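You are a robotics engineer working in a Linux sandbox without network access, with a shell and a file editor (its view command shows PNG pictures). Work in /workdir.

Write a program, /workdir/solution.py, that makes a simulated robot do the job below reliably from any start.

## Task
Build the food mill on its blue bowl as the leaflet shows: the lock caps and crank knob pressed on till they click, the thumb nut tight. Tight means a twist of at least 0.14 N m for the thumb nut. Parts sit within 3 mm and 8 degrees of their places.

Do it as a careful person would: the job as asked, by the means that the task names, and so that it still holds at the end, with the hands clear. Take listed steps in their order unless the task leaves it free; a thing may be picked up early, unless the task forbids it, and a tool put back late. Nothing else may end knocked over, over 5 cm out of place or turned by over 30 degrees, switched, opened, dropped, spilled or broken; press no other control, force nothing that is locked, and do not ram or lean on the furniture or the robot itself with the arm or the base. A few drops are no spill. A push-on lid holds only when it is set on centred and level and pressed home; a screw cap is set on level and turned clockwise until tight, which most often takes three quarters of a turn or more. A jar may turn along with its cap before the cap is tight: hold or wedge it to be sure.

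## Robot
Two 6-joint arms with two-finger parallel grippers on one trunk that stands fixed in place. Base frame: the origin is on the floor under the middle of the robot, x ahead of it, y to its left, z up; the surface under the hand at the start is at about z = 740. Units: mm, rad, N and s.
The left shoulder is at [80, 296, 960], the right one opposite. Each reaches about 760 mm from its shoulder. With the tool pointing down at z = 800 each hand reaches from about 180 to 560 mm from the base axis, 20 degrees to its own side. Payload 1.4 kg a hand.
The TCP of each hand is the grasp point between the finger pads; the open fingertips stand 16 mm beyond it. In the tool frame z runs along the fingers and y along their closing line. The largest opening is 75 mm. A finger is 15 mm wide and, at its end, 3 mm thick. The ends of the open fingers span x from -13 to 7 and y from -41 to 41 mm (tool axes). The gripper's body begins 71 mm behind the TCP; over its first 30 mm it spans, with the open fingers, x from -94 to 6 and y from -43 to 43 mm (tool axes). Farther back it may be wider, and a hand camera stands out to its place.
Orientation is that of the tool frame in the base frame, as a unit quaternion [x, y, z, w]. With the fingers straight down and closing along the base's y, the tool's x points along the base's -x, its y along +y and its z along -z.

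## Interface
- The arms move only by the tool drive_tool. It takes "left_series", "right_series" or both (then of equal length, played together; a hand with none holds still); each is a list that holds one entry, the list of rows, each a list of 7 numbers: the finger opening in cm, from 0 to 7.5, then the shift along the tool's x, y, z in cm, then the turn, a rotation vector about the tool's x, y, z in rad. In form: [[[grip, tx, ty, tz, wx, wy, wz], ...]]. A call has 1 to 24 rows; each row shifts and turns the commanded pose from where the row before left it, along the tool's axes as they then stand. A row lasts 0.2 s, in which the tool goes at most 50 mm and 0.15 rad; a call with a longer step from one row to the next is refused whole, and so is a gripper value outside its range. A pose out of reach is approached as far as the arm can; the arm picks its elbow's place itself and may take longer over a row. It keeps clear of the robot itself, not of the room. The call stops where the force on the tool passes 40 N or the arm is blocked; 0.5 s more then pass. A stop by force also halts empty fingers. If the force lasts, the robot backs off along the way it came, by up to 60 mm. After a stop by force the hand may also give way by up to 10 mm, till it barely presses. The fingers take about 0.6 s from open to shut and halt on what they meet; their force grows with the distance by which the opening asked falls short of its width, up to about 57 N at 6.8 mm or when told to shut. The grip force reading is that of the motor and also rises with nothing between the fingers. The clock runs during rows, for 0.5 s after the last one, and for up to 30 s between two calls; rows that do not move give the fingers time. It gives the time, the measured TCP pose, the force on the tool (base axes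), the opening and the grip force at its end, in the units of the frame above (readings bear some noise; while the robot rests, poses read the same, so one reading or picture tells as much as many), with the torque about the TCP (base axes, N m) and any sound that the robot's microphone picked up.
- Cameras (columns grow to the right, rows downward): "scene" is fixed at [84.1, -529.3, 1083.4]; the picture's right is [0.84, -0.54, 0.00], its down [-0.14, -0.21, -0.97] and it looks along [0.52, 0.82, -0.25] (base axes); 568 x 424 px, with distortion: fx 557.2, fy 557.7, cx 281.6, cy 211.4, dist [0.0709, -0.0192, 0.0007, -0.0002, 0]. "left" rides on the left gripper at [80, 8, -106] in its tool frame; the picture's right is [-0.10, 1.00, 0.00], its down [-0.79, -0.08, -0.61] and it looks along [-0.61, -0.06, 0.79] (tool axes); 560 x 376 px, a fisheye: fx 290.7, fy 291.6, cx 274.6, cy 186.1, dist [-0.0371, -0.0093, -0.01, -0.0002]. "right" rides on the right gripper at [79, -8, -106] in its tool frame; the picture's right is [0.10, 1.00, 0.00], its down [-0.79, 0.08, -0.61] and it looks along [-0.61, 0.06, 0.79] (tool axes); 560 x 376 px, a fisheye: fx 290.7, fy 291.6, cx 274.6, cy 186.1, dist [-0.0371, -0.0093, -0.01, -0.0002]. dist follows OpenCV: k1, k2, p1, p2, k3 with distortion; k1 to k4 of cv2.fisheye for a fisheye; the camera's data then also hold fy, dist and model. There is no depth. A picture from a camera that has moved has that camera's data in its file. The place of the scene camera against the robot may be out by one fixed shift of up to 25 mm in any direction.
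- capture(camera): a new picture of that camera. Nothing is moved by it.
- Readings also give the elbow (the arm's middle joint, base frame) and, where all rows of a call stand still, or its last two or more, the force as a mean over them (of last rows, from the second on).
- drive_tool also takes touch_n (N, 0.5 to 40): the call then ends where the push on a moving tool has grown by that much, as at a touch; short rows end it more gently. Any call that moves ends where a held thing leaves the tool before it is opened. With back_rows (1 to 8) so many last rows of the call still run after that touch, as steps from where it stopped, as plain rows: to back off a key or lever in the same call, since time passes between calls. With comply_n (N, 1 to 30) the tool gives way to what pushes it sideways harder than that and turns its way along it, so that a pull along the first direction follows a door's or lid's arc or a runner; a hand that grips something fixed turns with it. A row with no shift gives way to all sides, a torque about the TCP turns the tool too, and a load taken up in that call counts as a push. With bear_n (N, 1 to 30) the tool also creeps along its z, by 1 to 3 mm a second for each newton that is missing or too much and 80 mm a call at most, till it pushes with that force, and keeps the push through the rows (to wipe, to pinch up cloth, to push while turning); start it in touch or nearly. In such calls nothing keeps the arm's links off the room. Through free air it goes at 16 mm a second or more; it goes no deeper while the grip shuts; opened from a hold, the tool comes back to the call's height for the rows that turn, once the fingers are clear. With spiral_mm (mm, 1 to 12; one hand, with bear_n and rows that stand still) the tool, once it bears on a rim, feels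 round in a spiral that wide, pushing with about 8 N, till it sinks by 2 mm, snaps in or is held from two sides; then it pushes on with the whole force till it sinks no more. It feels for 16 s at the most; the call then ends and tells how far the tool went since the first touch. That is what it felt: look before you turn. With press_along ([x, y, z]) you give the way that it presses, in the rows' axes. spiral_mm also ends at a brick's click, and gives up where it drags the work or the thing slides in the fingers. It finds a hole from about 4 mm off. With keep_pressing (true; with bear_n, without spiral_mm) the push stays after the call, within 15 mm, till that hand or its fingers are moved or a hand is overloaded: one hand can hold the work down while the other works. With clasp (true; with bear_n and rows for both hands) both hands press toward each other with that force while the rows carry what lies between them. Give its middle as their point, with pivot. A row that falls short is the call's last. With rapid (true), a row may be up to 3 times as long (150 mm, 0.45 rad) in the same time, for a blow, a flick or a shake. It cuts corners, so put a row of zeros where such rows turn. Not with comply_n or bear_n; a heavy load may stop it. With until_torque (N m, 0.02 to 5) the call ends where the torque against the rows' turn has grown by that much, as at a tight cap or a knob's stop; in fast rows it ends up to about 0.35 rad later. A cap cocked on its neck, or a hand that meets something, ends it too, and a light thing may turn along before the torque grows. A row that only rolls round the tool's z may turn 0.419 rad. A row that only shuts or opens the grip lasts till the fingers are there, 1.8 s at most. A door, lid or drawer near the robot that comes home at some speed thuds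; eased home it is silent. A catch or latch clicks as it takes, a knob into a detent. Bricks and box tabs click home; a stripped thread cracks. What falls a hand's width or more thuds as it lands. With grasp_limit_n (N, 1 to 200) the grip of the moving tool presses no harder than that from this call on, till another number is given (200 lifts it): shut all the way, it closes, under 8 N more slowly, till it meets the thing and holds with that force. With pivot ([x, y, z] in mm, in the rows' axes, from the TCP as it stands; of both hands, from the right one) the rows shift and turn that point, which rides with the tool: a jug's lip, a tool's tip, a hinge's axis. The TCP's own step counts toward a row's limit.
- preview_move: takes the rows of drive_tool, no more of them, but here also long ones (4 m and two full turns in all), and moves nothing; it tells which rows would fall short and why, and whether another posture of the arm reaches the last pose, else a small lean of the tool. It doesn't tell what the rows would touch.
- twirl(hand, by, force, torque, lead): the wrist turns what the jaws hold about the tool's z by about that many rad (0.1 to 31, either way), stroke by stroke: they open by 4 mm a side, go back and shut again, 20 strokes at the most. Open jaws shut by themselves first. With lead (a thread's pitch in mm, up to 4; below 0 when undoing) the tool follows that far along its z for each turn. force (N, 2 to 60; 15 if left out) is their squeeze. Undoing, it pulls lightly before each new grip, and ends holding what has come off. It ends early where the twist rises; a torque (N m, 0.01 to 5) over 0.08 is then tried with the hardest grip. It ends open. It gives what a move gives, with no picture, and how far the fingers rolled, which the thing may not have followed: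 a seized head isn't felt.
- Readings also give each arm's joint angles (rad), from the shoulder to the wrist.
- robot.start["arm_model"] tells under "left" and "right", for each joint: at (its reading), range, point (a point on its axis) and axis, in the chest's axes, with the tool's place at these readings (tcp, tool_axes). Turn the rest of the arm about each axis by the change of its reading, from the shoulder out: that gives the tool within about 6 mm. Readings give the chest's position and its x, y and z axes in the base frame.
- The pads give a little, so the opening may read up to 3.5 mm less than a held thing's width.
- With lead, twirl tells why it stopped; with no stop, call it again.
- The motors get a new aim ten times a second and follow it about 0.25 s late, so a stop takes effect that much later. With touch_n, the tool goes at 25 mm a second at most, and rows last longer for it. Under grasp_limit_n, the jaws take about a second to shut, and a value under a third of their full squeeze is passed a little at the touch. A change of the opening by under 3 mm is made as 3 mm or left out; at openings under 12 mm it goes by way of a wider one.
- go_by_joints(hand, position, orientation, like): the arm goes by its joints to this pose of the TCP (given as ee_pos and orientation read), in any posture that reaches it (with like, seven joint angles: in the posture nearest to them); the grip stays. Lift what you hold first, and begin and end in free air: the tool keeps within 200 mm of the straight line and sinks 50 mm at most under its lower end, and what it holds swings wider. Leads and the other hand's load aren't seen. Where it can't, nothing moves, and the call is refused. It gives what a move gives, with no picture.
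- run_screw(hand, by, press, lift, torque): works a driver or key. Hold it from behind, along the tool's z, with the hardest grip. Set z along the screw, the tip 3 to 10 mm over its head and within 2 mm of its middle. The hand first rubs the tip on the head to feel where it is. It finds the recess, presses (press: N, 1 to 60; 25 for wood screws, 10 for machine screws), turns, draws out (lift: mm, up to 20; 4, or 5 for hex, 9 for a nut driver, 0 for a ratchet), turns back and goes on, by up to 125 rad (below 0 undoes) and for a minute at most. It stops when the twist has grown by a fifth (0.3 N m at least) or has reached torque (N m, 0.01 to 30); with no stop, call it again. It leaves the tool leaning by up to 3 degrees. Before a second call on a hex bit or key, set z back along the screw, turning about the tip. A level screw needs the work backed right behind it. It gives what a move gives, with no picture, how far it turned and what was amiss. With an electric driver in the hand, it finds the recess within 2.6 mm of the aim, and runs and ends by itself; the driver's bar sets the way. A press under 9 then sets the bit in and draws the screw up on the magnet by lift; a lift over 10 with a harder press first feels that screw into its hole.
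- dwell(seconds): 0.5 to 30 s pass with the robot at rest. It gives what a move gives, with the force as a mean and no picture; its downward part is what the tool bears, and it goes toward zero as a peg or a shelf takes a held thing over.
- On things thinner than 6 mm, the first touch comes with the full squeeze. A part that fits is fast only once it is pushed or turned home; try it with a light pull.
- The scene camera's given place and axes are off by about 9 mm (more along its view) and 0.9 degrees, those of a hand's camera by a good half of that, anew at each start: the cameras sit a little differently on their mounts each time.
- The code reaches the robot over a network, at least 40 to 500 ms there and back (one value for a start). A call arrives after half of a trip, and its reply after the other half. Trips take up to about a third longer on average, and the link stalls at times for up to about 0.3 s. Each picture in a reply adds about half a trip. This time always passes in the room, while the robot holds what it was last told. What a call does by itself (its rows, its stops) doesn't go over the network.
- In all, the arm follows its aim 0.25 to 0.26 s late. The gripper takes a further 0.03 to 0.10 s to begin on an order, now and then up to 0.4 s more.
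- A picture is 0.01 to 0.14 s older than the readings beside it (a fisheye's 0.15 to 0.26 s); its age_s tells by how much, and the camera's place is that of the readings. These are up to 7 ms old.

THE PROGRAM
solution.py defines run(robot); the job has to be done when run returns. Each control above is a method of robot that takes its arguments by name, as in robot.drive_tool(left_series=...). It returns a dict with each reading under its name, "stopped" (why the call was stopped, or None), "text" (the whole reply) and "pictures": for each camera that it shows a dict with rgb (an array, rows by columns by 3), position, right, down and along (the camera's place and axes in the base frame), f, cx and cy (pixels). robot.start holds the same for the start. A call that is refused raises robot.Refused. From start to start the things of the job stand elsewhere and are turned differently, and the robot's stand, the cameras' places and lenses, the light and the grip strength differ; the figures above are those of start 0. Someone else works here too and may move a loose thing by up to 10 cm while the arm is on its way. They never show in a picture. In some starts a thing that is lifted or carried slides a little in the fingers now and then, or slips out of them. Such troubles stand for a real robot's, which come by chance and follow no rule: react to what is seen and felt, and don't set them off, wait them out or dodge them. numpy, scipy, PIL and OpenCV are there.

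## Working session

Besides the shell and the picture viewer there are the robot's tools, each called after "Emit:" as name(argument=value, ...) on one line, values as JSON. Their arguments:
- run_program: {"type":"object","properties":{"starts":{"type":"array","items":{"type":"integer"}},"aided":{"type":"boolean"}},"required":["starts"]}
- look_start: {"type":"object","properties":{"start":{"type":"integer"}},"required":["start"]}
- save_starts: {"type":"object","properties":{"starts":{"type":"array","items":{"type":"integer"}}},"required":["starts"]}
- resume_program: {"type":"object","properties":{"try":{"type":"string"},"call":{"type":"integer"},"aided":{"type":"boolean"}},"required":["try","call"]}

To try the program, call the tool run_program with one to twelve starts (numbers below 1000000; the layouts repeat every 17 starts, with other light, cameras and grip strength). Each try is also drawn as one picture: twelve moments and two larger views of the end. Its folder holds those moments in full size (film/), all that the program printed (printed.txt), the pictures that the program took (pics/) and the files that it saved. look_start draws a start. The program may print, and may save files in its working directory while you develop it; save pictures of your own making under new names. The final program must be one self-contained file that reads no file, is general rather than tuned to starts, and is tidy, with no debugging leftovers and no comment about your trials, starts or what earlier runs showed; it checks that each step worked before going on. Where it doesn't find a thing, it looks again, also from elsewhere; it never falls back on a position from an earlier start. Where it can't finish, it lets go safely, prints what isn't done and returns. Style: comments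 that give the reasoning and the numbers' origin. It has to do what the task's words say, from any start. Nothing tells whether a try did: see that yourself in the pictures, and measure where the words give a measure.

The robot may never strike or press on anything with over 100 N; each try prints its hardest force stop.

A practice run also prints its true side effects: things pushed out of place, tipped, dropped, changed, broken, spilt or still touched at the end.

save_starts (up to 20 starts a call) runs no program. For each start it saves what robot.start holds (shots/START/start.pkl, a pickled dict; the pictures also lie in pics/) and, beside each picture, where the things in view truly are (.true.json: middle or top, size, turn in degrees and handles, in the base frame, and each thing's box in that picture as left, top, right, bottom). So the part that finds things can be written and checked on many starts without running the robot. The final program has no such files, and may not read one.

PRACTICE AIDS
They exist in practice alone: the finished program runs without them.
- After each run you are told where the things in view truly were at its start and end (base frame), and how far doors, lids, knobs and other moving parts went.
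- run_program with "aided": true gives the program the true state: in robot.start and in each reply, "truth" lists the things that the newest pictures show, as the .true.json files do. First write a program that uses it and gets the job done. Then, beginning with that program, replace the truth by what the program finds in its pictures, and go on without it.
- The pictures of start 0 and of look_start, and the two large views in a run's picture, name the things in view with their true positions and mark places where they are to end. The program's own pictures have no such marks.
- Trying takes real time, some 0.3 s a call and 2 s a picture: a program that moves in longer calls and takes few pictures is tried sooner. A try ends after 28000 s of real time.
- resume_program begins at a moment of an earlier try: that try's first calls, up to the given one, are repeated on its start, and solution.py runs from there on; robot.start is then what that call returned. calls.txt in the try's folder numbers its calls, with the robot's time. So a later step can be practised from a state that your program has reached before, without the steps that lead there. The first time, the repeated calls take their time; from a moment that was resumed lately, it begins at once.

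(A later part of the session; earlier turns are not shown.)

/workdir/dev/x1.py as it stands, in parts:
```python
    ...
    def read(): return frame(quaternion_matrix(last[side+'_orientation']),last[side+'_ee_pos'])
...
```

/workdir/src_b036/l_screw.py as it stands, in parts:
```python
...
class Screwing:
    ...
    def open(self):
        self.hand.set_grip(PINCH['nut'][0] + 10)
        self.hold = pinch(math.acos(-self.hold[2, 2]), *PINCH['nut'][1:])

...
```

```bash
cd /workdir; cat src/i_find.py; cat dev/full.py
```

```text
# ----------------------------------------------------------------------------------------------
# Finding things. Colour, mapped onto the table, suggests where a part may be; its edges decide.
# ----------------------------------------------------------------------------------------------

# Each part's colour against the table's, so that neither light nor camera matters: bounds on the
# logarithms of brightness, of red over green, and of yellow over blue.
GREY = ((-0.8, 2), (-0.2, 0.02), (-0.35, -0.055))
GOLD = ((-1.5, 2), (-0.05, 0.34), (0.3, 1.5))
ANY = (-9, 9)
TINTS = {'bowl': (ANY, (-0.8, -0.2), (-1.2, -0.35)), 'bridge': (ANY, (0.42, 1.4), (0, 0.8)),
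         'hopper': GREY, 'disc': GREY, 'crank': GREY, 'rotor': GREY, 'nut': GOLD, 'collar': GOLD,
         'knob': ((-2, -0.15), (0.07, 0.38), (0.04, 0.4)), 'cap': ((-3, -0.8), (-0.3, 0.08), (-0.35, 0.1)),
         'spring': ((-1.3, -0.25), (-0.3, 0.04), (-0.35, -0.035)),
         'table': ((-0.65, 0.4), (-0.055, 0.055), (-0.06, 0.1)), 'shade': ((-3, -0.15), ANY, ANY)}
SOFTNESS = np.array([0.06, 0.012, 0.015], np.float32)
TWINS = ('cap', 'spring')           # nearly the same in outline
# The wall's place isn't known at first, so the overview keeps the left arm inside its shoulder.
OVERVIEW = [(340, 280), (560, 280), (560, 110), (340, 110), (340, -170), (580, -150), (560, 30), (340, 30)]
MAP_STEP = 2.5
MAP_X, MAP_Y = np.arange(190, 800, MAP_STEP), np.arange(-380, 640, MAP_STEP)


def map_points(z, every=1):
    x, y = np.meshgrid(MAP_X[::every], MAP_Y[::every], indexing='ij')
    return np.stack([x, y, np.full(x.shape, TABLE + z)], -1).astype(np.float32)


def draw(mask, shape, to_pixels):
    for solid in shape.solids:
        cv2.fillConvexPoly(mask, cv2.convexHull(np.round(to_pixels(solid.hull_points())).astype(np.int32)), 1)
    return mask


def grown(mask, by):
    return cv2.dilate(mask, cv2.getStructuringElement(cv2.MORPH_ELLIPSE, (2 * by + 1, 2 * by + 1)))


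def tint_of(light):
    red, green, blue = np.moveaxis(np.log(light + 0.003) / 2, -1, 0)
    return np.stack([(red + green + blue) / 3, red - green, (red + green) / 2 - blue], -1)


def likeness_to(names, tints):
    """How well each pixel has one of the named colours, from 0 to 1."""
    bounds = [np.array(TINTS[name], np.float32).T for name in names.split()]
    within = np.max([(np.minimum(tints - low, high - tints) / SOFTNESS).min(2) for low, high in bounds], 0)
    return 0.5 + 0.5 * np.tanh(within / 2)


def surely_there(part, fit):
    """Whether a close look confirms a part. Moved along its length, the bridge would still fit by
    its long sides; the disc's holes and the spring's coils blur their edges."""
    least = {'bridge': 0.75, 'disc': 0.5, 'spring': 0.5}.get(part.name, 0.6)
    return fit.good and (part.parent is not None or fit.match > least)


def variants(name, pose):
    """The poses about this one between which the footprint's colour can't decide."""
    turns, slides = (0, 180) if name == 'crank' else (0,), (0,)
    if slanted(pose) and name in ('nut', 'collar', 'cap', 'spring'):
        turns = range(0, 360 if name == 'nut' else 180, 30)
    elif slanted(pose) and name in ('crank', 'rotor'):
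        turns = [turn + off for turn in turns for off in (0, 10, -10)]
        # Seen from their underside, the rotor's upright blades seem to lie farther toward its tip.
        slides = (0, -11, -22) if name == 'rotor' else (0,)
    middle, along = apply(pose, SHAPES[name].middle), pose[:3, 2] * (1, 1, 0)
    return [shift(*slide * along) @ turning(middle, turn * DEG) @ pose for turn in turns for slide in slides]


class Clutter:
    """Whatever else stands on the table, as a grid of distances."""

    def __init__(self, occupied, step):
        self.step, self.gaps = step, ndimage.distance_transform_edt(~occupied) * step - step / 2
        self.corner = np.array([MAP_X[0], MAP_Y[0], TABLE + step / 2])
        self.middle, self.radius = self.corner, FREE

    def clearance(self, X, enough):
        return min(enough, ndimage.map_coordinates(self.gaps, ((X - self.corner) / self.step).T, order=1, cval=enough).min())


class Finder:
    def __init__(self, cell):
        self.cell, self.belief = cell, cell.belief
        self.table_tints = {}

    # ---- maps of the table

    def open_pixels(self, view):
        """1 where a pixel shows neither a gripper nor a part that is accounted for."""
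        mask = np.zeros(view.rgb.shape[:2], np.uint8)
        for shape, pose in self.cell.screens(view):
            if apply(pose, shape.points)[:, 2].min() > 0:
                draw(mask, shape, lambda X: view.pixel(apply(pose, X)))
        return 1 - grown(mask, 4).astype(np.float32)

    def maps(self, views, names, grids, in_shade=False):
        """For each grid of points: how much they look like each of the names, as a mean over the
        views in which near ones count more; and how well the points were seen (0 to 1)."""
        totals = [0] * len(grids)
        for view in views:
            tints = self.tints(view, in_shade)
            layers = np.dstack([likeness_to(name, tints) for name in names] + [np.ones_like(tints[..., 0])])
            layers *= self.open_pixels(view)[..., None]
            for i, X in enumerate(grids):
                x = apply(inv(view.hand.camera.pose_at(view.states)), X)
                uv = view.pixel(x)
                totals[i] += view.sample(layers, uv) * (view.inside(uv) * np.minimum(300 / norm(x), 1) ** 4)[..., None]
        return [(t[..., :-1] / np.maximum(t[..., -1:], 1e-6), np.minimum(t[..., -1] / 0.15, 1)) for t in totals]

    def table_tint(self, views):
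        """The usual colour in a stretch that is table wherever the robot stands."""
        X = map_points(0, 4)
        X = X[(np.abs(X[..., 0] - 480) < 140) & (np.abs(X[..., 1] - 100) < 280)]
        samples = []
        for view in views:
            uv = view.pixel(apply(inv(view.hand.camera.pose_at(view.states)), X))
            u, v = uv[view.inside(uv)].astype(int).T
            samples.append(tint_of(view.light[v, u])[self.open_pixels(view)[v, u] > 0])
        return np.median(np.vstack(samples), 0)

    def tints(self, view, in_shade):
        """The picture's colours against those of the bare table around each pixel. Shade tinges
        the table so that a grey part may pass for it; 'in_shade' goes by what prevails there."""
        if in_shade not in view.tints:
            tints, usual = tint_of(view.light) - self.table_tints[view.hand], 0
            if in_shade:
                scale = np.array([50, 300, 300])
                usual = (cv2.medianBlur(np.clip(128 + tints * scale, 0, 255).astype(np.uint8), 51) - 128.0) / scale
                usual *= usual[..., :1] < -0.2
            bare = self.open_pixels(view) * np.exp(-0.5 * (((tints - usual) / (0.7, 0.03, 0.035)) ** 2).sum(2))
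            layers = np.dstack([tints * bare[..., None], bare]).astype(np.float32)
            local = cv2.GaussianBlur(layers, (0, 0), 14) + 0.03 * layers.mean((0, 1)) + (0, 0, 0, 1e-6)
            view.tints[in_shade] = (tints - local[..., :3] / local[..., 3:]).astype(np.float32)
        return view.tints[in_shade]

    def measure_table(self, views):
        """Finds the table's near edge, where its colour ends, and its left edge: a dark gap
        right in front of the wall."""
        (likeness, seen), = self.maps(views, ('table', 'shade'), [map_points(0)])
        middle = np.abs(MAP_Y - 100) < 200
        bare = (likeness[..., 0] * seen)[:, middle].sum(1) / (seen[:, middle].sum(1) + 1)
        self.cell.front = MAP_X[(bare < 0.5) & (MAP_X < 400)].max(initial=MAP_X[0]) + MAP_STEP
        rows = (MAP_X > self.cell.front + 10) & (MAP_X < 620)
        shade = (likeness[..., 1] * seen)[rows].sum(0) / (seen[rows].sum(0) + 10)
        line = np.convolve(shade, [1 / 4] * 4 + [-1 / 4] * 4, 'same') * (MAP_Y > NEAREST_WALL) * (MAP_Y < 625)
        if line.max() > 0.25:
            self.cell.wall = MAP_Y[line.argmax()]

    def map_clutter(self, views):
        """Marks as taken the space that no view sees through to the table, up to 60 mm high."""
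        grids = [map_points(z, 2) for z in np.arange(2.5, 60, 5)]
        maps = self.maps(views, ['table'], grids)
        taken = np.stack([(likeness[..., 0] < 0.12) & (seen > 0.9) for likeness, seen in maps], -1)
        taken = np.logical_and.accumulate(taken, -1) & self.cell.on_table(grids[0], 10)[..., None]
        taken = ndimage.binary_opening(taken, np.ones((3, 3, 1)))
        for part in self.cell.parts:
            if part.known:      # its shadow is no obstacle
                taken[norm(grids[0] - part.middle * (1, 1, 0) - TABLE * UP) < min(part.shape.spread + 14, 75)] = False
        self.cell.clutter = [(Clutter(np.pad(taken, ((0, 0), (0, 0), (0, 6))), 2 * MAP_STEP), np.eye(4))]

    # ---- parts

    def suggestions(self, name, rest, views, around, reach, in_shade):
        """Poses at which the part's footprint has its colour, with bare table around it."""
        shape = SHAPES[name]
        points = apply(rest, shape.points)
        widest = points[norm(points[:, :2]) > 0.9 * norm(points[:, :2]).max(), 2].max()
        X = map_points(min(widest, 22) if slanted(rest) else widest)
        # Where its top glints, a cap has the spring's colour.
        tint = 'cap spring' if name in TWINS and not slanted(rest) else name
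        (likeness, seen), = self.maps(views, (tint, 'table'), [X], in_shade)
        layers = np.dstack([likeness * seen[..., None], seen]).astype(np.float32)
        half = int(norm(points[:, :2]).max() / MAP_STEP) + 6
        oblong = slanted(rest) or name in ('bridge', 'crank')
        lopsided = slanted(rest) and name in ('crank', 'rotor')
        yaws = np.arange(0, math.pi * (1 + lopsided), min(20 * DEG, 8 / shape.radius)) if oblong else [0.0]
        scores, ranks = [], []
        for yaw in yaws:
            T = frame(rot_z(yaw)) @ rest
            inside = draw(np.zeros((2 * half + 1,) * 2, np.uint8), shape, lambda P: apply(T, P)[:, 1::-1] / MAP_STEP + half)
            ring = grown(inside, 5) - grown(inside, 2)
            a, b = (cv2.filter2D(layers, -1, (k / k.sum()).astype(np.float32)) for k in (inside, ring))
            scores.append(a[..., 0] / np.maximum(a[..., 2], 0.6) * (b[..., 1] + 0.05) / (b[..., 2] + 0.1))
            # The edge of something larger, such as the leaflet, has the colour around it too.
            ranks.append(scores[-1] * (scores[-1] > 0.2) * (1 - b[..., 0] / (b[..., 2] + 0.1)) ** 2)
        rank = np.max(ranks, 0) * (norm(X[..., :2] - around) < reach) * self.cell.on_table(X, -8)
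        found, least = [], max(0.08, 0.4 * rank.max())
        while len(found) < 5 and rank.max() > least:
            i = np.unravel_index(rank.argmax(), rank.shape)
            k = np.argmax([r[i] for r in ranks])
            found.append((scores[k][i], frame(rot_z(yaws[k]), (*X[i][:2], TABLE)) @ rest))
            rank[norm(X - X[i]) < shape.spread + 12] = 0
        return found

    def lay(self, part, pose, mm, degrees):
        """Takes the part to rest on the table about there."""
        self.belief.put(part, None, pose, np.full(6, 1e-3))
        self.belief.loosen(part, spreads((mm, mm, 0.15), (0.1, 0.1, degrees)), shift(*apply(pose, part.shape.middle)))
        if part.name == 'rotor' and fallen(pose):       # it may lie anywhere on its rim
            self.belief.loosen(part, spreads(0.7, (0.7, 0.7, 10)))

    def plain_views(self, part, views):
        """The views that show most of the part, best first."""
        fits = [(self.cell.overlay(view, part), view) for view in views]
        return [view for fit, view in sorted(fits, key=lambda f: -f[0].seen ** 2 / f[0].scale)
                if fit.seen > 0.55 and fit.scale < 1.7]

    def likely_turns(self, part, views, along, period, step):
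        """The turns about the z of 'along' with which the part's edges lie best on the views', best first."""
        turns = np.arange(0, period, step)
        scores = np.zeros(len(turns))
        for view in views:
            axis, screens = self.belief.between(view.hand.camera, along, view.states)[0], self.cell.screens(view, [part])
            for i, turn in enumerate(turns):
                fit = Fit(view, part.shape, axis @ frame(rot_z(turn)) @ inv(along.pose) @ part.pose, screens)
                if len(fit.X) > 10:
                    uv, normals, _ = fit.project()
                    scores[i] += view.edge_score(uv, normals)
        peaks = np.flatnonzero((scores >= np.roll(scores, 1)) & (scores >= np.roll(scores, -1)))
        return turns[peaks[np.argsort(-scores[peaks])]]

    def find_turn(self, part, views, along, period=2 * math.pi):
        """Finds how far a part has turned about the mill's axis, together with 'along'; gives
        whether the views show that. A turn that hides much of it would fit by its middle alone."""
        # Under the crank and caps the bridge fits by 0.6 or more, and at a wrong turn by 0.45 at most.
        before, best = self.belief.snapshot(), (0.53 if part.name == 'bridge' else 0.62, None)
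        plain = 0.4 if part.name in ('bridge', 'knob') or any(p.parent is part for p in self.cell.parts) else 0.7
        for turn in self.likely_turns(part, views, along, period, 4 * DEG)[:5]:
            self.belief.spin(along, wrap(turn, period))
            self.belief.loosen(along, spreads(0, (0, 0, 8)))
            fits = [self.cell.measure(view, [part])[part] for view in views]
            matches = [fit.match for fit in fits if fit.seen > plain]
            if matches and np.mean(matches) > best[0]:
                best = np.mean(matches), self.belief.snapshot()
            self.belief.restore(before)
        self.belief.restore(best[1] or before)
        return best[1] is not None

    def judge(self, part, pose, views):
        """Takes the part to be at the pose, and gives how well its edges then agree with the views."""
        before = self.belief.snapshot()
        self.lay(part, pose, 3 + 0.06 * part.shape.radius, 8)
        best = self.plain_views(part, views)[:3]
        if part.name in ('hopper', 'rotor') and best:
            # Their colour shows only the middle; the ears and blades then tell the turn.
            for view in best:
                self.cell.measure(view, [part])
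            pose = part.pose @ frame(rot_z(self.likely_turns(part, best, part, math.pi, 6 * DEG)[0]))
            self.belief.restore(before)
            self.lay(part, pose, 3, 8)
        matches = [self.cell.measure(view, [part])[part].match for view in best]
        if part.name in TWINS and not slanted(pose) and self.is_its_twin(part, views):
            return 0.0
        return (sum(matches) + 0.25) / (len(matches) + 0.5)

    def is_its_twin(self, part, views):
        """Goes by the brightness of the side: a cap's is under -1.4, the spring's over -1.2. Seen
        steeply, the side blurs into the top, so such views count less."""
        sides, weights = [], []
        for view in self.plain_views(part, views):
            T = self.belief.between(view.hand.camera, part, view.states)[0]
            eye = unit(inv(T)[:3, 3])
            bearings = math.atan2(eye[1], eye[0]) + np.linspace(-0.9, 0.9, 7)
            X = np.array([[(7.6 * math.cos(a), 7.6 * math.sin(a), z) for a in bearings] for z in range(4, 13)])
            sides.append(np.median(view.sample(self.tints(view, False), view.pixel(apply(T, X)))[..., 0]))
            weights.append((1 - eye[2] ** 2) ** 2)
        return max(weights, default=0) > 0.04 and (np.average(sides, weights=weights) < -1.25) != (part.name == 'cap')

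    def guesses(self, part, views, around, reach, anyhow, in_shade):
        """Poses that the colours suggest for the part, resting as usual or anyhow, with their scores."""
        return [(colour, variant)
                for rest in rests(part.name)[:None if anyhow else 1]
                for colour, pose in self.suggestions(part.name, rest, views, around, reach, in_shade)
                for variant in variants(part.name, pose)]

    def choose(self, part, views, guesses, least_match, least_sum):
        """Takes the guess that is best by its score and its edges together; gives whether one would do."""
        before, best = self.belief.snapshot(), (least_sum, None)
        for score, pose in guesses:
            match = self.judge(part, pose, views)
            if match > least_match and match + score > best[0]:
                best = match + score, self.belief.snapshot()
            self.belief.restore(before)
        self.belief.restore(best[1] or before)
        return part.known

    def find(self, part, views, around=(0, 0), reach=FREE, anyhow=False, shades=(False, True)):
        """Looks for the part in the views; gives whether it was found. Edges and colour must agree."""
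        part.known = False
        return any(self.choose(part, views, self.guesses(part, views, around, reach, anyhow, in_shade), 0.66, 1.0)
                   for in_shade in shades)

    def find_all(self, views):
        """Looks for each missing part, the plainest first: they calibrate the views for the rest."""
        for shades in ((False,), (False, True)):
            for name in ('bowl', 'bridge', 'disc', 'hopper', 'rotor', 'nut', 'collar', 'knob', 'crank', 'cap', 'spring'):
                if name == 'hopper':
                    self.measure_table(views)
                for part in self.cell.parts:
                    if part.name == name and not part.known:
                        self.find(part, views, shades=shades)

    # ---- going to look

    def sweep(self, points, distance=310):
        """Pictures of the table about the points, each taken by the nearer arm."""
        cell, views = self.cell, []
        for x, y in points:
            hand = cell.hand_for((x, y), 70)
            try:
                # Two openings in turn show where the camera sits on the gripper.
                cell.go_see(hand, np.array([x, y, TABLE]), distance, (10 if x > 450 else -5) * DEG,
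                            grip=40 if hand.grip > 60 else 75)
            except Setback:
                continue
            views.append(hand.photograph())
            cell.measure_fingers(views[-1])
        return views

    def outskirts(self):
        y = max(self.cell.wall - 100, 300)
        return [(350, y), (500, y), (640, 330), (660, 100), (680, -120), (420, -260)]

    def survey(self):
        """Finds the table's edges, the parts, and what else stands about."""
        views = self.sweep(OVERVIEW)
        for hand in self.cell.hands:
            self.table_tints[hand] = self.table_tint([view for view in views if view.hand is hand])
        self.find_all(views)
        for points in (self.outskirts()[:2], self.outskirts()[2:]):
            if not all(part.known for part in self.cell.parts):
                views += self.sweep(points)
                self.find_all(views)
        self.cell.calibrate(views)
        self.map_clutter(views)
        # Nothing is carried about while a part may stand unseen in the way.
        for part in self.cell.parts:
            if not part.known:
                self.search(part)

    def inspect(self, part, views):
        """Adds close pictures from two sides to the views; they tell how a small part rests. The
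        gripper's shadow spoils the colours there, so the edges alone decide."""
        hand, point, first = self.cell.hand_for(part.middle), part.middle, part.pose
        for aside in (35, -35):
            self.cell.go_see(hand, point, 190, 12 * DEG, aside * DEG)
            views.append(self.cell.look(hand))
        part.known = False
        poses = [first] + [pose for _, pose in self.guesses(part, views[-2:], point[:2], 30, True, True)]
        if part.shape.radius < 30:
            poses += [pose for rest in rests(part.name) for pose in variants(part.name, shift(*point[:2], TABLE) @ rest)]
        return self.choose(part, views[-2:], [(0, pose) for pose in poses], 0.58, 0)

    def search(self, part):
        """Looks for a part that isn't where it was: nearby first, then all over the table. If
        that fails, the last place stays the best guess."""
        known, parent, pose, (x, y, _) = part.known, part.parent, part.pose, part.middle
        rounds = [([(x, y), (x + 60, y + 50), (x - 50, y - 50)], 270, 200)] * known
        views, part.astray = [], False
        try:
            for points, distance, reach in rounds + [(OVERVIEW, 310, FREE), (self.outskirts(), 310, FREE)]:
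                views += self.sweep(points, distance)
                if views and self.find(part, views, (x, y), reach, True) and (part.name not in RESTS or self.inspect(part, views)):
                    return
            raise Setback(f'the {part.name} is nowhere to be seen')
        except Setback:
            self.belief.put(part, parent, pose, spreads(2, 3))
            part.known = known
            raise

    def confirm(self, hand, part):
        """Looks at a loose part and its neighbours from close by; gives whether it is still there."""
        cell = self.cell
        cell.go_see(hand, part.middle, 230, 15 * DEG)
        near = [p for p in cell.parts if p.known and p.parent is None and p is not part and norm(p.middle - part.middle) < 170]
        self.belief.loosen(part, spreads((1.5, 1.5, 0), (0, 0, 2)), shift(*part.middle))
        view = cell.look(hand, sorted(near, key=lambda p: -p.shape.radius) + [part])
        for thing in near:
            fit = view.fits[thing]
            if fit.seen > 0.7 and fit.match < 0.35 and not any(p.parent is thing for p in cell.parts):
                before = self.belief.snapshot()
                if not self.find(thing, [view], thing.middle[:2], 130):
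                    self.belief.restore(before)
        there = surely_there(part, view.fits[part])
        if there and part.name in ('hopper', 'rotor') and part.parent is None:
            self.find_turn(part, [view], part, math.pi)
        return there

    def orient(self, part):
        """Tells which end of a cap or the knob has the bore: from the front it shows as a dark spot."""
        cell = self.cell
        nearer = cell.hand_for(part.middle)
        for hand, share in itertools.product((nearer, cell.other(nearer)), (0.7, 1.0, 0.4)):
            aside = wrap(math.atan2(part.pose[1, 2], part.pose[0, 2]) - hand.heading_to(part.middle), math.pi)
            cell.park(cell.other(hand))
            cell.go_see(hand, part.middle, 210, 25 * DEG, share * aside * slanted(part.pose))
            view = cell.look(hand, [part])
            T = view.fits[part].pose
            eye, height = inv(T)[:3, 3], part.shape.height
            end = height * (eye[2] > height / 2)
            if view.fits[part].good and view.fits[part].seen > 0.6 and abs(unit(eye - end * UP)[2]) > 0.42:
                core, face = (view.sample(view.light, view.pixel(apply(T, np.vstack(
                    [sample_circle(0, 0, end, r, 1)[0] for r in radii])))[None]).mean() for radii in ((1, 2.2), (6.3, 7.3)))
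                # A bore gives up to 0.12 of the face's light, a closed end 0.35 or more.
                if (core < 0.2 * face) != (end == 0):
                    self.lay(part, part.pose @ frame(rot_x(math.pi), height * UP), 1.5, 3)
                    cell.measure(view, [part])
                return
        raise Setback(f'the ends of the {part.name} can\'t be told apart')


def run(robot):
    global ATTEMPTS
    ATTEMPTS=4
    b=start(robot)
    try: b.build()
    except Exception as e:
        import traceback; traceback.print_exc(file=LOG); print('FAILED',repr(e))
    finally: mark(b,'end'); finish()
```

```bash
cd /workdir; for r in runs/063_*; do echo $r $(grep -o "nut-rot [-0-9]*" $r/trace.txt | tail -8 | cut -c9- | tr '\n' ' ') '|' $(grep "friction" $r/trace.txt | tail -1 | awk '{print $3}') $(grep "stroke 34" $r/trace.txt | tail -1 | grep -o "\[[^]]*\] F" | head -1 | tail -c 30); done; grep -l FAILED runs/0[5-6]*/printed.txt | head; awk 'length>120' src/*.py | wc -l; awk 'length>120 {print FILENAME": "length}' src/*.py | sort | uniq -c | sort -k3 -n | tail -5; python -m pyflakes --version; python -m pycodestyle --version
```

```text
runs/063_start178 127 126 126 126 126 126 127 127 | 0.060 6 0.11 0.19 0.24 0.24 0.28] F
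runs/063_start180 -144 -144 -144 -145 -145 -145 -144 -144 | 0.050 3 0.12 0.16 0.24 0.23 0.26] F
runs/063_start190 -37 -37 -37 -36 -36 -36 -37 -37 | 0.059 8 0.18 0.21 0.24 0.24 0.29] F
runs/063_start191 -89 -89 -131 118 105 105 105 105 | 0.097 [0.23 0.25 0.3 0.37] F
runs/063_start192 72 -21 -21 -21 -21 -21 -21 -20 | 0.075 6 0.18 0.23 0.28 0.25 0.29] F
runs/063_start193 -111 152 55 -44 -68 -68 -68 -69 | 0.065 9 0.17 0.22 0.26 0.27 0.24] F
runs/063_start194 107 85 85 85 86 86 85 85 | 0.073 2 0.15 0.22 0.25 0.28 0.3 ] F
runs/063_start195 87 -30 -148 128 128 128 128 128 | 0.056 5 0.15 0.18 0.23 0.27 0.25] F
runs/063_start196 -116 105 -34 -49 -49 -49 -48 -48 | 0.061 [0.11 0.22 0.28 0.28] F
runs/063_start197 -53 -53 -53 -53 -53 -53 -53 -53 | 0.063 4 0.23 0.23 0.26 0.27 0.24] F
runs/063_start198 -75 168 53 -64 179 177 177 177 | 0.077 5 0.25 0.22 0.25 0.3 0.25] F
runs/063_start199 32 -32 -32 -33 -33 -33 -33 -33 | 0.066 9 0.13 0.18 0.26 0.28 0.29] F
runs/050_start127/printed.txt
runs/051_start127/printed.txt
runs/055_start127/printed.txt
27
      1 src/g_hand.py: 128
      1 src/j_carry.py: 128
      1 src/j_carry.py: 129
      1 src/i_find.py: 131
      1 src/k_build.py: 132
python3.13: No module named pyflakes
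python3.13: No module named pycodestyle
```

View /workdir/runs/063_start195/film.png

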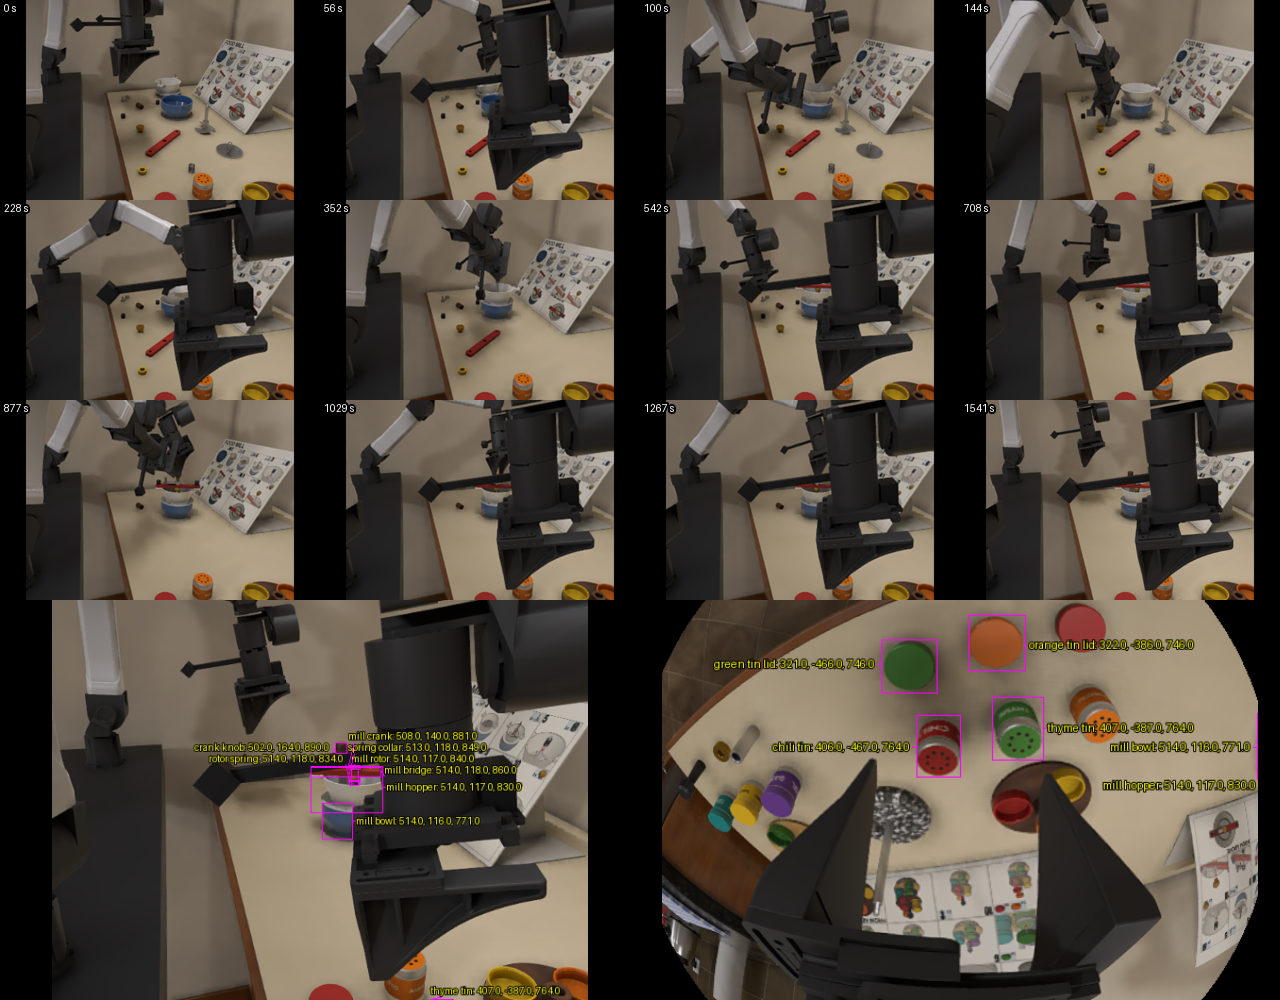

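```bash
cd /workdir; grep -h FAILED runs/05*/printed.txt | cut -c1-200; grep -n "" src/*.py | awk -F: '{l=$0; sub(/^[^:]*:[^:]*:/,"",l); if (length(l)>120) print $1":"$2": "l}'
```

```text
FAILED rotor
FAILED rotor
FAILED rotor
src/g_hand.py:165:                 path = self.straight(frame(rot(hinge * lean * DEG) @ self.pose[:3, :3], self.pose[:3, 3] + share * mm * UP), 12)
src/h_cell.py:261:         for lean, aside, farther in itertools.product((0, 8, -8, 16, 24, 32, 40, 50), range(90, -91, -15), (0, 40, 80, 130)):
src/h_cell.py:263:             poses.append(frame(R, point - (distance + farther) * R @ rot_y(-22 * DEG) @ UP - R @ hand.camera.local[:3, 3]))
src/h_cell.py:278:         for T in itertools.islice(self.viewpoints(hand, point, distance, pitch, hand.heading_to(point) + aside, grip), 6):
src/i_find.py:79:         return min(enough, ndimage.map_coordinates(self.gaps, ((X - self.corner) / self.step).T, order=1, cval=enough).min())
src/i_find.py:181:             inside = draw(np.zeros((2 * half + 1,) * 2, np.uint8), shape, lambda P: apply(T, P)[:, 1::-1] / MAP_STEP + half)
src/i_find.py:214:             axis, screens = self.belief.between(view.hand.camera, along, view.states)[0], self.cell.screens(view, [part])
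src/i_find.py:297:             for name in ('bowl', 'bridge', 'disc', 'hopper', 'rotor', 'nut', 'collar', 'knob', 'crank', 'cap', 'spring'):
src/i_find.py:352:             poses += [pose for rest in rests(part.name) for pose in variants(part.name, shift(*point[:2], TABLE) @ rest)]
src/i_find.py:364:                 if views and self.find(part, views, (x, y), reach, True) and (part.name not in RESTS or self.inspect(part, views)):
src/i_find.py:376:         near = [p for p in cell.parts if p.known and p.parent is None and p is not part and norm(p.middle - part.middle) < 170]
src/i_find.py:404:                     [sample_circle(0, 0, end, r, 1)[0] for r in radii])))[None]).mean() for radii in ((1, 2.2), (6.3, 7.3)))
src/j_carry.py:66:     return [Hold(frame(np.column_stack([cross(across, up), across, up]), point) @ pinch(pitch * DEG, -6, 10), 2, AWKWARD,
src/j_carry.py:128:             return min(self.cell.clearance(hold.at(pose, b), wrist, hold.width + spare, obstacles, enough=12, passing=False)
src/j_carry.py:158:         return self.options(hand, hold, part.name, [pose], self.cell.obstacles(part, hand) + [(part.shape, inv(pose))], 20, 45)
src/j_carry.py:174:                 ends = [self.first_allowed(hand, options) if start is None else options[0] for options in (takings, givings)]
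src/j_carry.py:183:         allowed = (option for option in options if hand.clear_of_robot([option[1].at(option[2], b) for b in (45, 0)], 8))
src/j_carry.py:198:                 spots.append((math.hypot(x - 390, y - 70) / 30 + max(0, 45 + min(part.shape.spread, 45) - gap) / 4, x, y))
src/j_carry.py:203:             poses = [frame(rot_z(a), (x, y, TABLE)) @ rest for a in (ROUND[::2] if part.name in TURNS or slanted(rest) else [0])]
src/j_carry.py:243:             self.belief.loosen(hand.load, spreads(0, (0, 0, degrees)), frame(hand.load.pose[:3, :3], (hand.pose @ PADS)[:3, 3]))
src/j_carry.py:366:             cost, hold, goal = self.plan(cell.left, part, goals, rise) if ready(part.name, part.pose) else (FREE, None, None)
src/k_build.py:65:             self.cell.go_see(self.hand, apply(self.cell.part('bowl').pose, height * UP), distance, pitch * DEG, aside * DEG)
src/k_build.py:83:             if len(views) > 1 and self.finder.find_turn(bridge if bridge in self.done else hopper, views, hopper, math.pi):
src/k_build.py:131:         cell.go_see(cell.right, apply(self.goal(part), max(meets, rise - 30) * UP), 270 if part.name == 'hopper' else 230, 62 * DEG)
src/k_build.py:281:             costs = [hold.cost + 4 / square + porter.strain(hand, hold, knob.pose, obstacles, 20, 45) if square > 0.5 else FREE
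src/l_screw.py:18:         self.builder, self.cell, self.belief, self.hand, self.nut = builder, builder.cell, builder.belief, builder.hand, nut
src/l_screw.py:70:                 hand.drive([hand.pushing(q, -asked * UP) for q in hand.arc(self.pose, self.angle, a, min(step / 2, 6 * DEG))])
```

```bash
cd /workdir; cat src/*.py > /tmp/all.py; python - <<'E'
import ast,re,collections
s=open('/tmp/all.py').read(); t=ast.parse(s)
names=collections.Counter(re.findall(r'[A-Za-z_]\w*',re.sub(r'#.*','',s)))
for n in ast.walk(t):
    if isinstance(n,(ast.FunctionDef,ast.ClassDef)) and names[n.name]<2: print('unused',n.name)
    if isinstance(n,ast.Assign):
        for x in ast.walk(n.targets[0]):
            if isinstance(x,ast.Name) and names[x.id]<2: print('unused var',x.id)
            if isinstance(x,ast.Attribute) and names[x.attr]<2: print('unused attr',x.attr)
for f in ast.walk(t):
    if isinstance(f,ast.FunctionDef):
        loads={x.id for x in ast.walk(f) if isinstance(x,ast.Name) and isinstance(x.ctx,ast.Load)}
        for x in ast.walk(f):
            if isinstance(x,ast.Name) and isinstance(x.ctx,ast.Store) and x.id not in loads and x.id!='_': print(f.name,'local',x.id)
        for a in f.args.args:
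            if a.arg not in loads and a.arg!='self': print(f.name,'arg',a.arg)
E
grep -n -i "trial\|start[s ]\|earlier\|run[s ]\|practice\|debug" src/*.py | grep "#\|\"\"\"" | cut -c1-170
```

```text
edges arg eye
edges arg eye
edges arg gap
hides arg eye
src/b_solids.py:42:            # An outer wall's outline runs where the line of sight grazes its cone.
src/e_kin.py:61:        """A posture with the elbow up that points at T, for 'solve' to start from."""
src/f_belief.py:86:        """Starts a thing's estimate afresh, at a pose in the base frame."""
src/h_cell.py:104:        """Fits the parts on the table in all the views once more, and starts the estimate over."""
src/k_build.py:295:        """Whether an earlier attempt has left the part on so far that pulling it off might lift the mill."""
src/k_build.py:309:        """Puts the part on, going on from wherever an earlier attempt has left it."""
src/l_screw.py:132:        # A first stroke starts the thread before the nut is let go.
```

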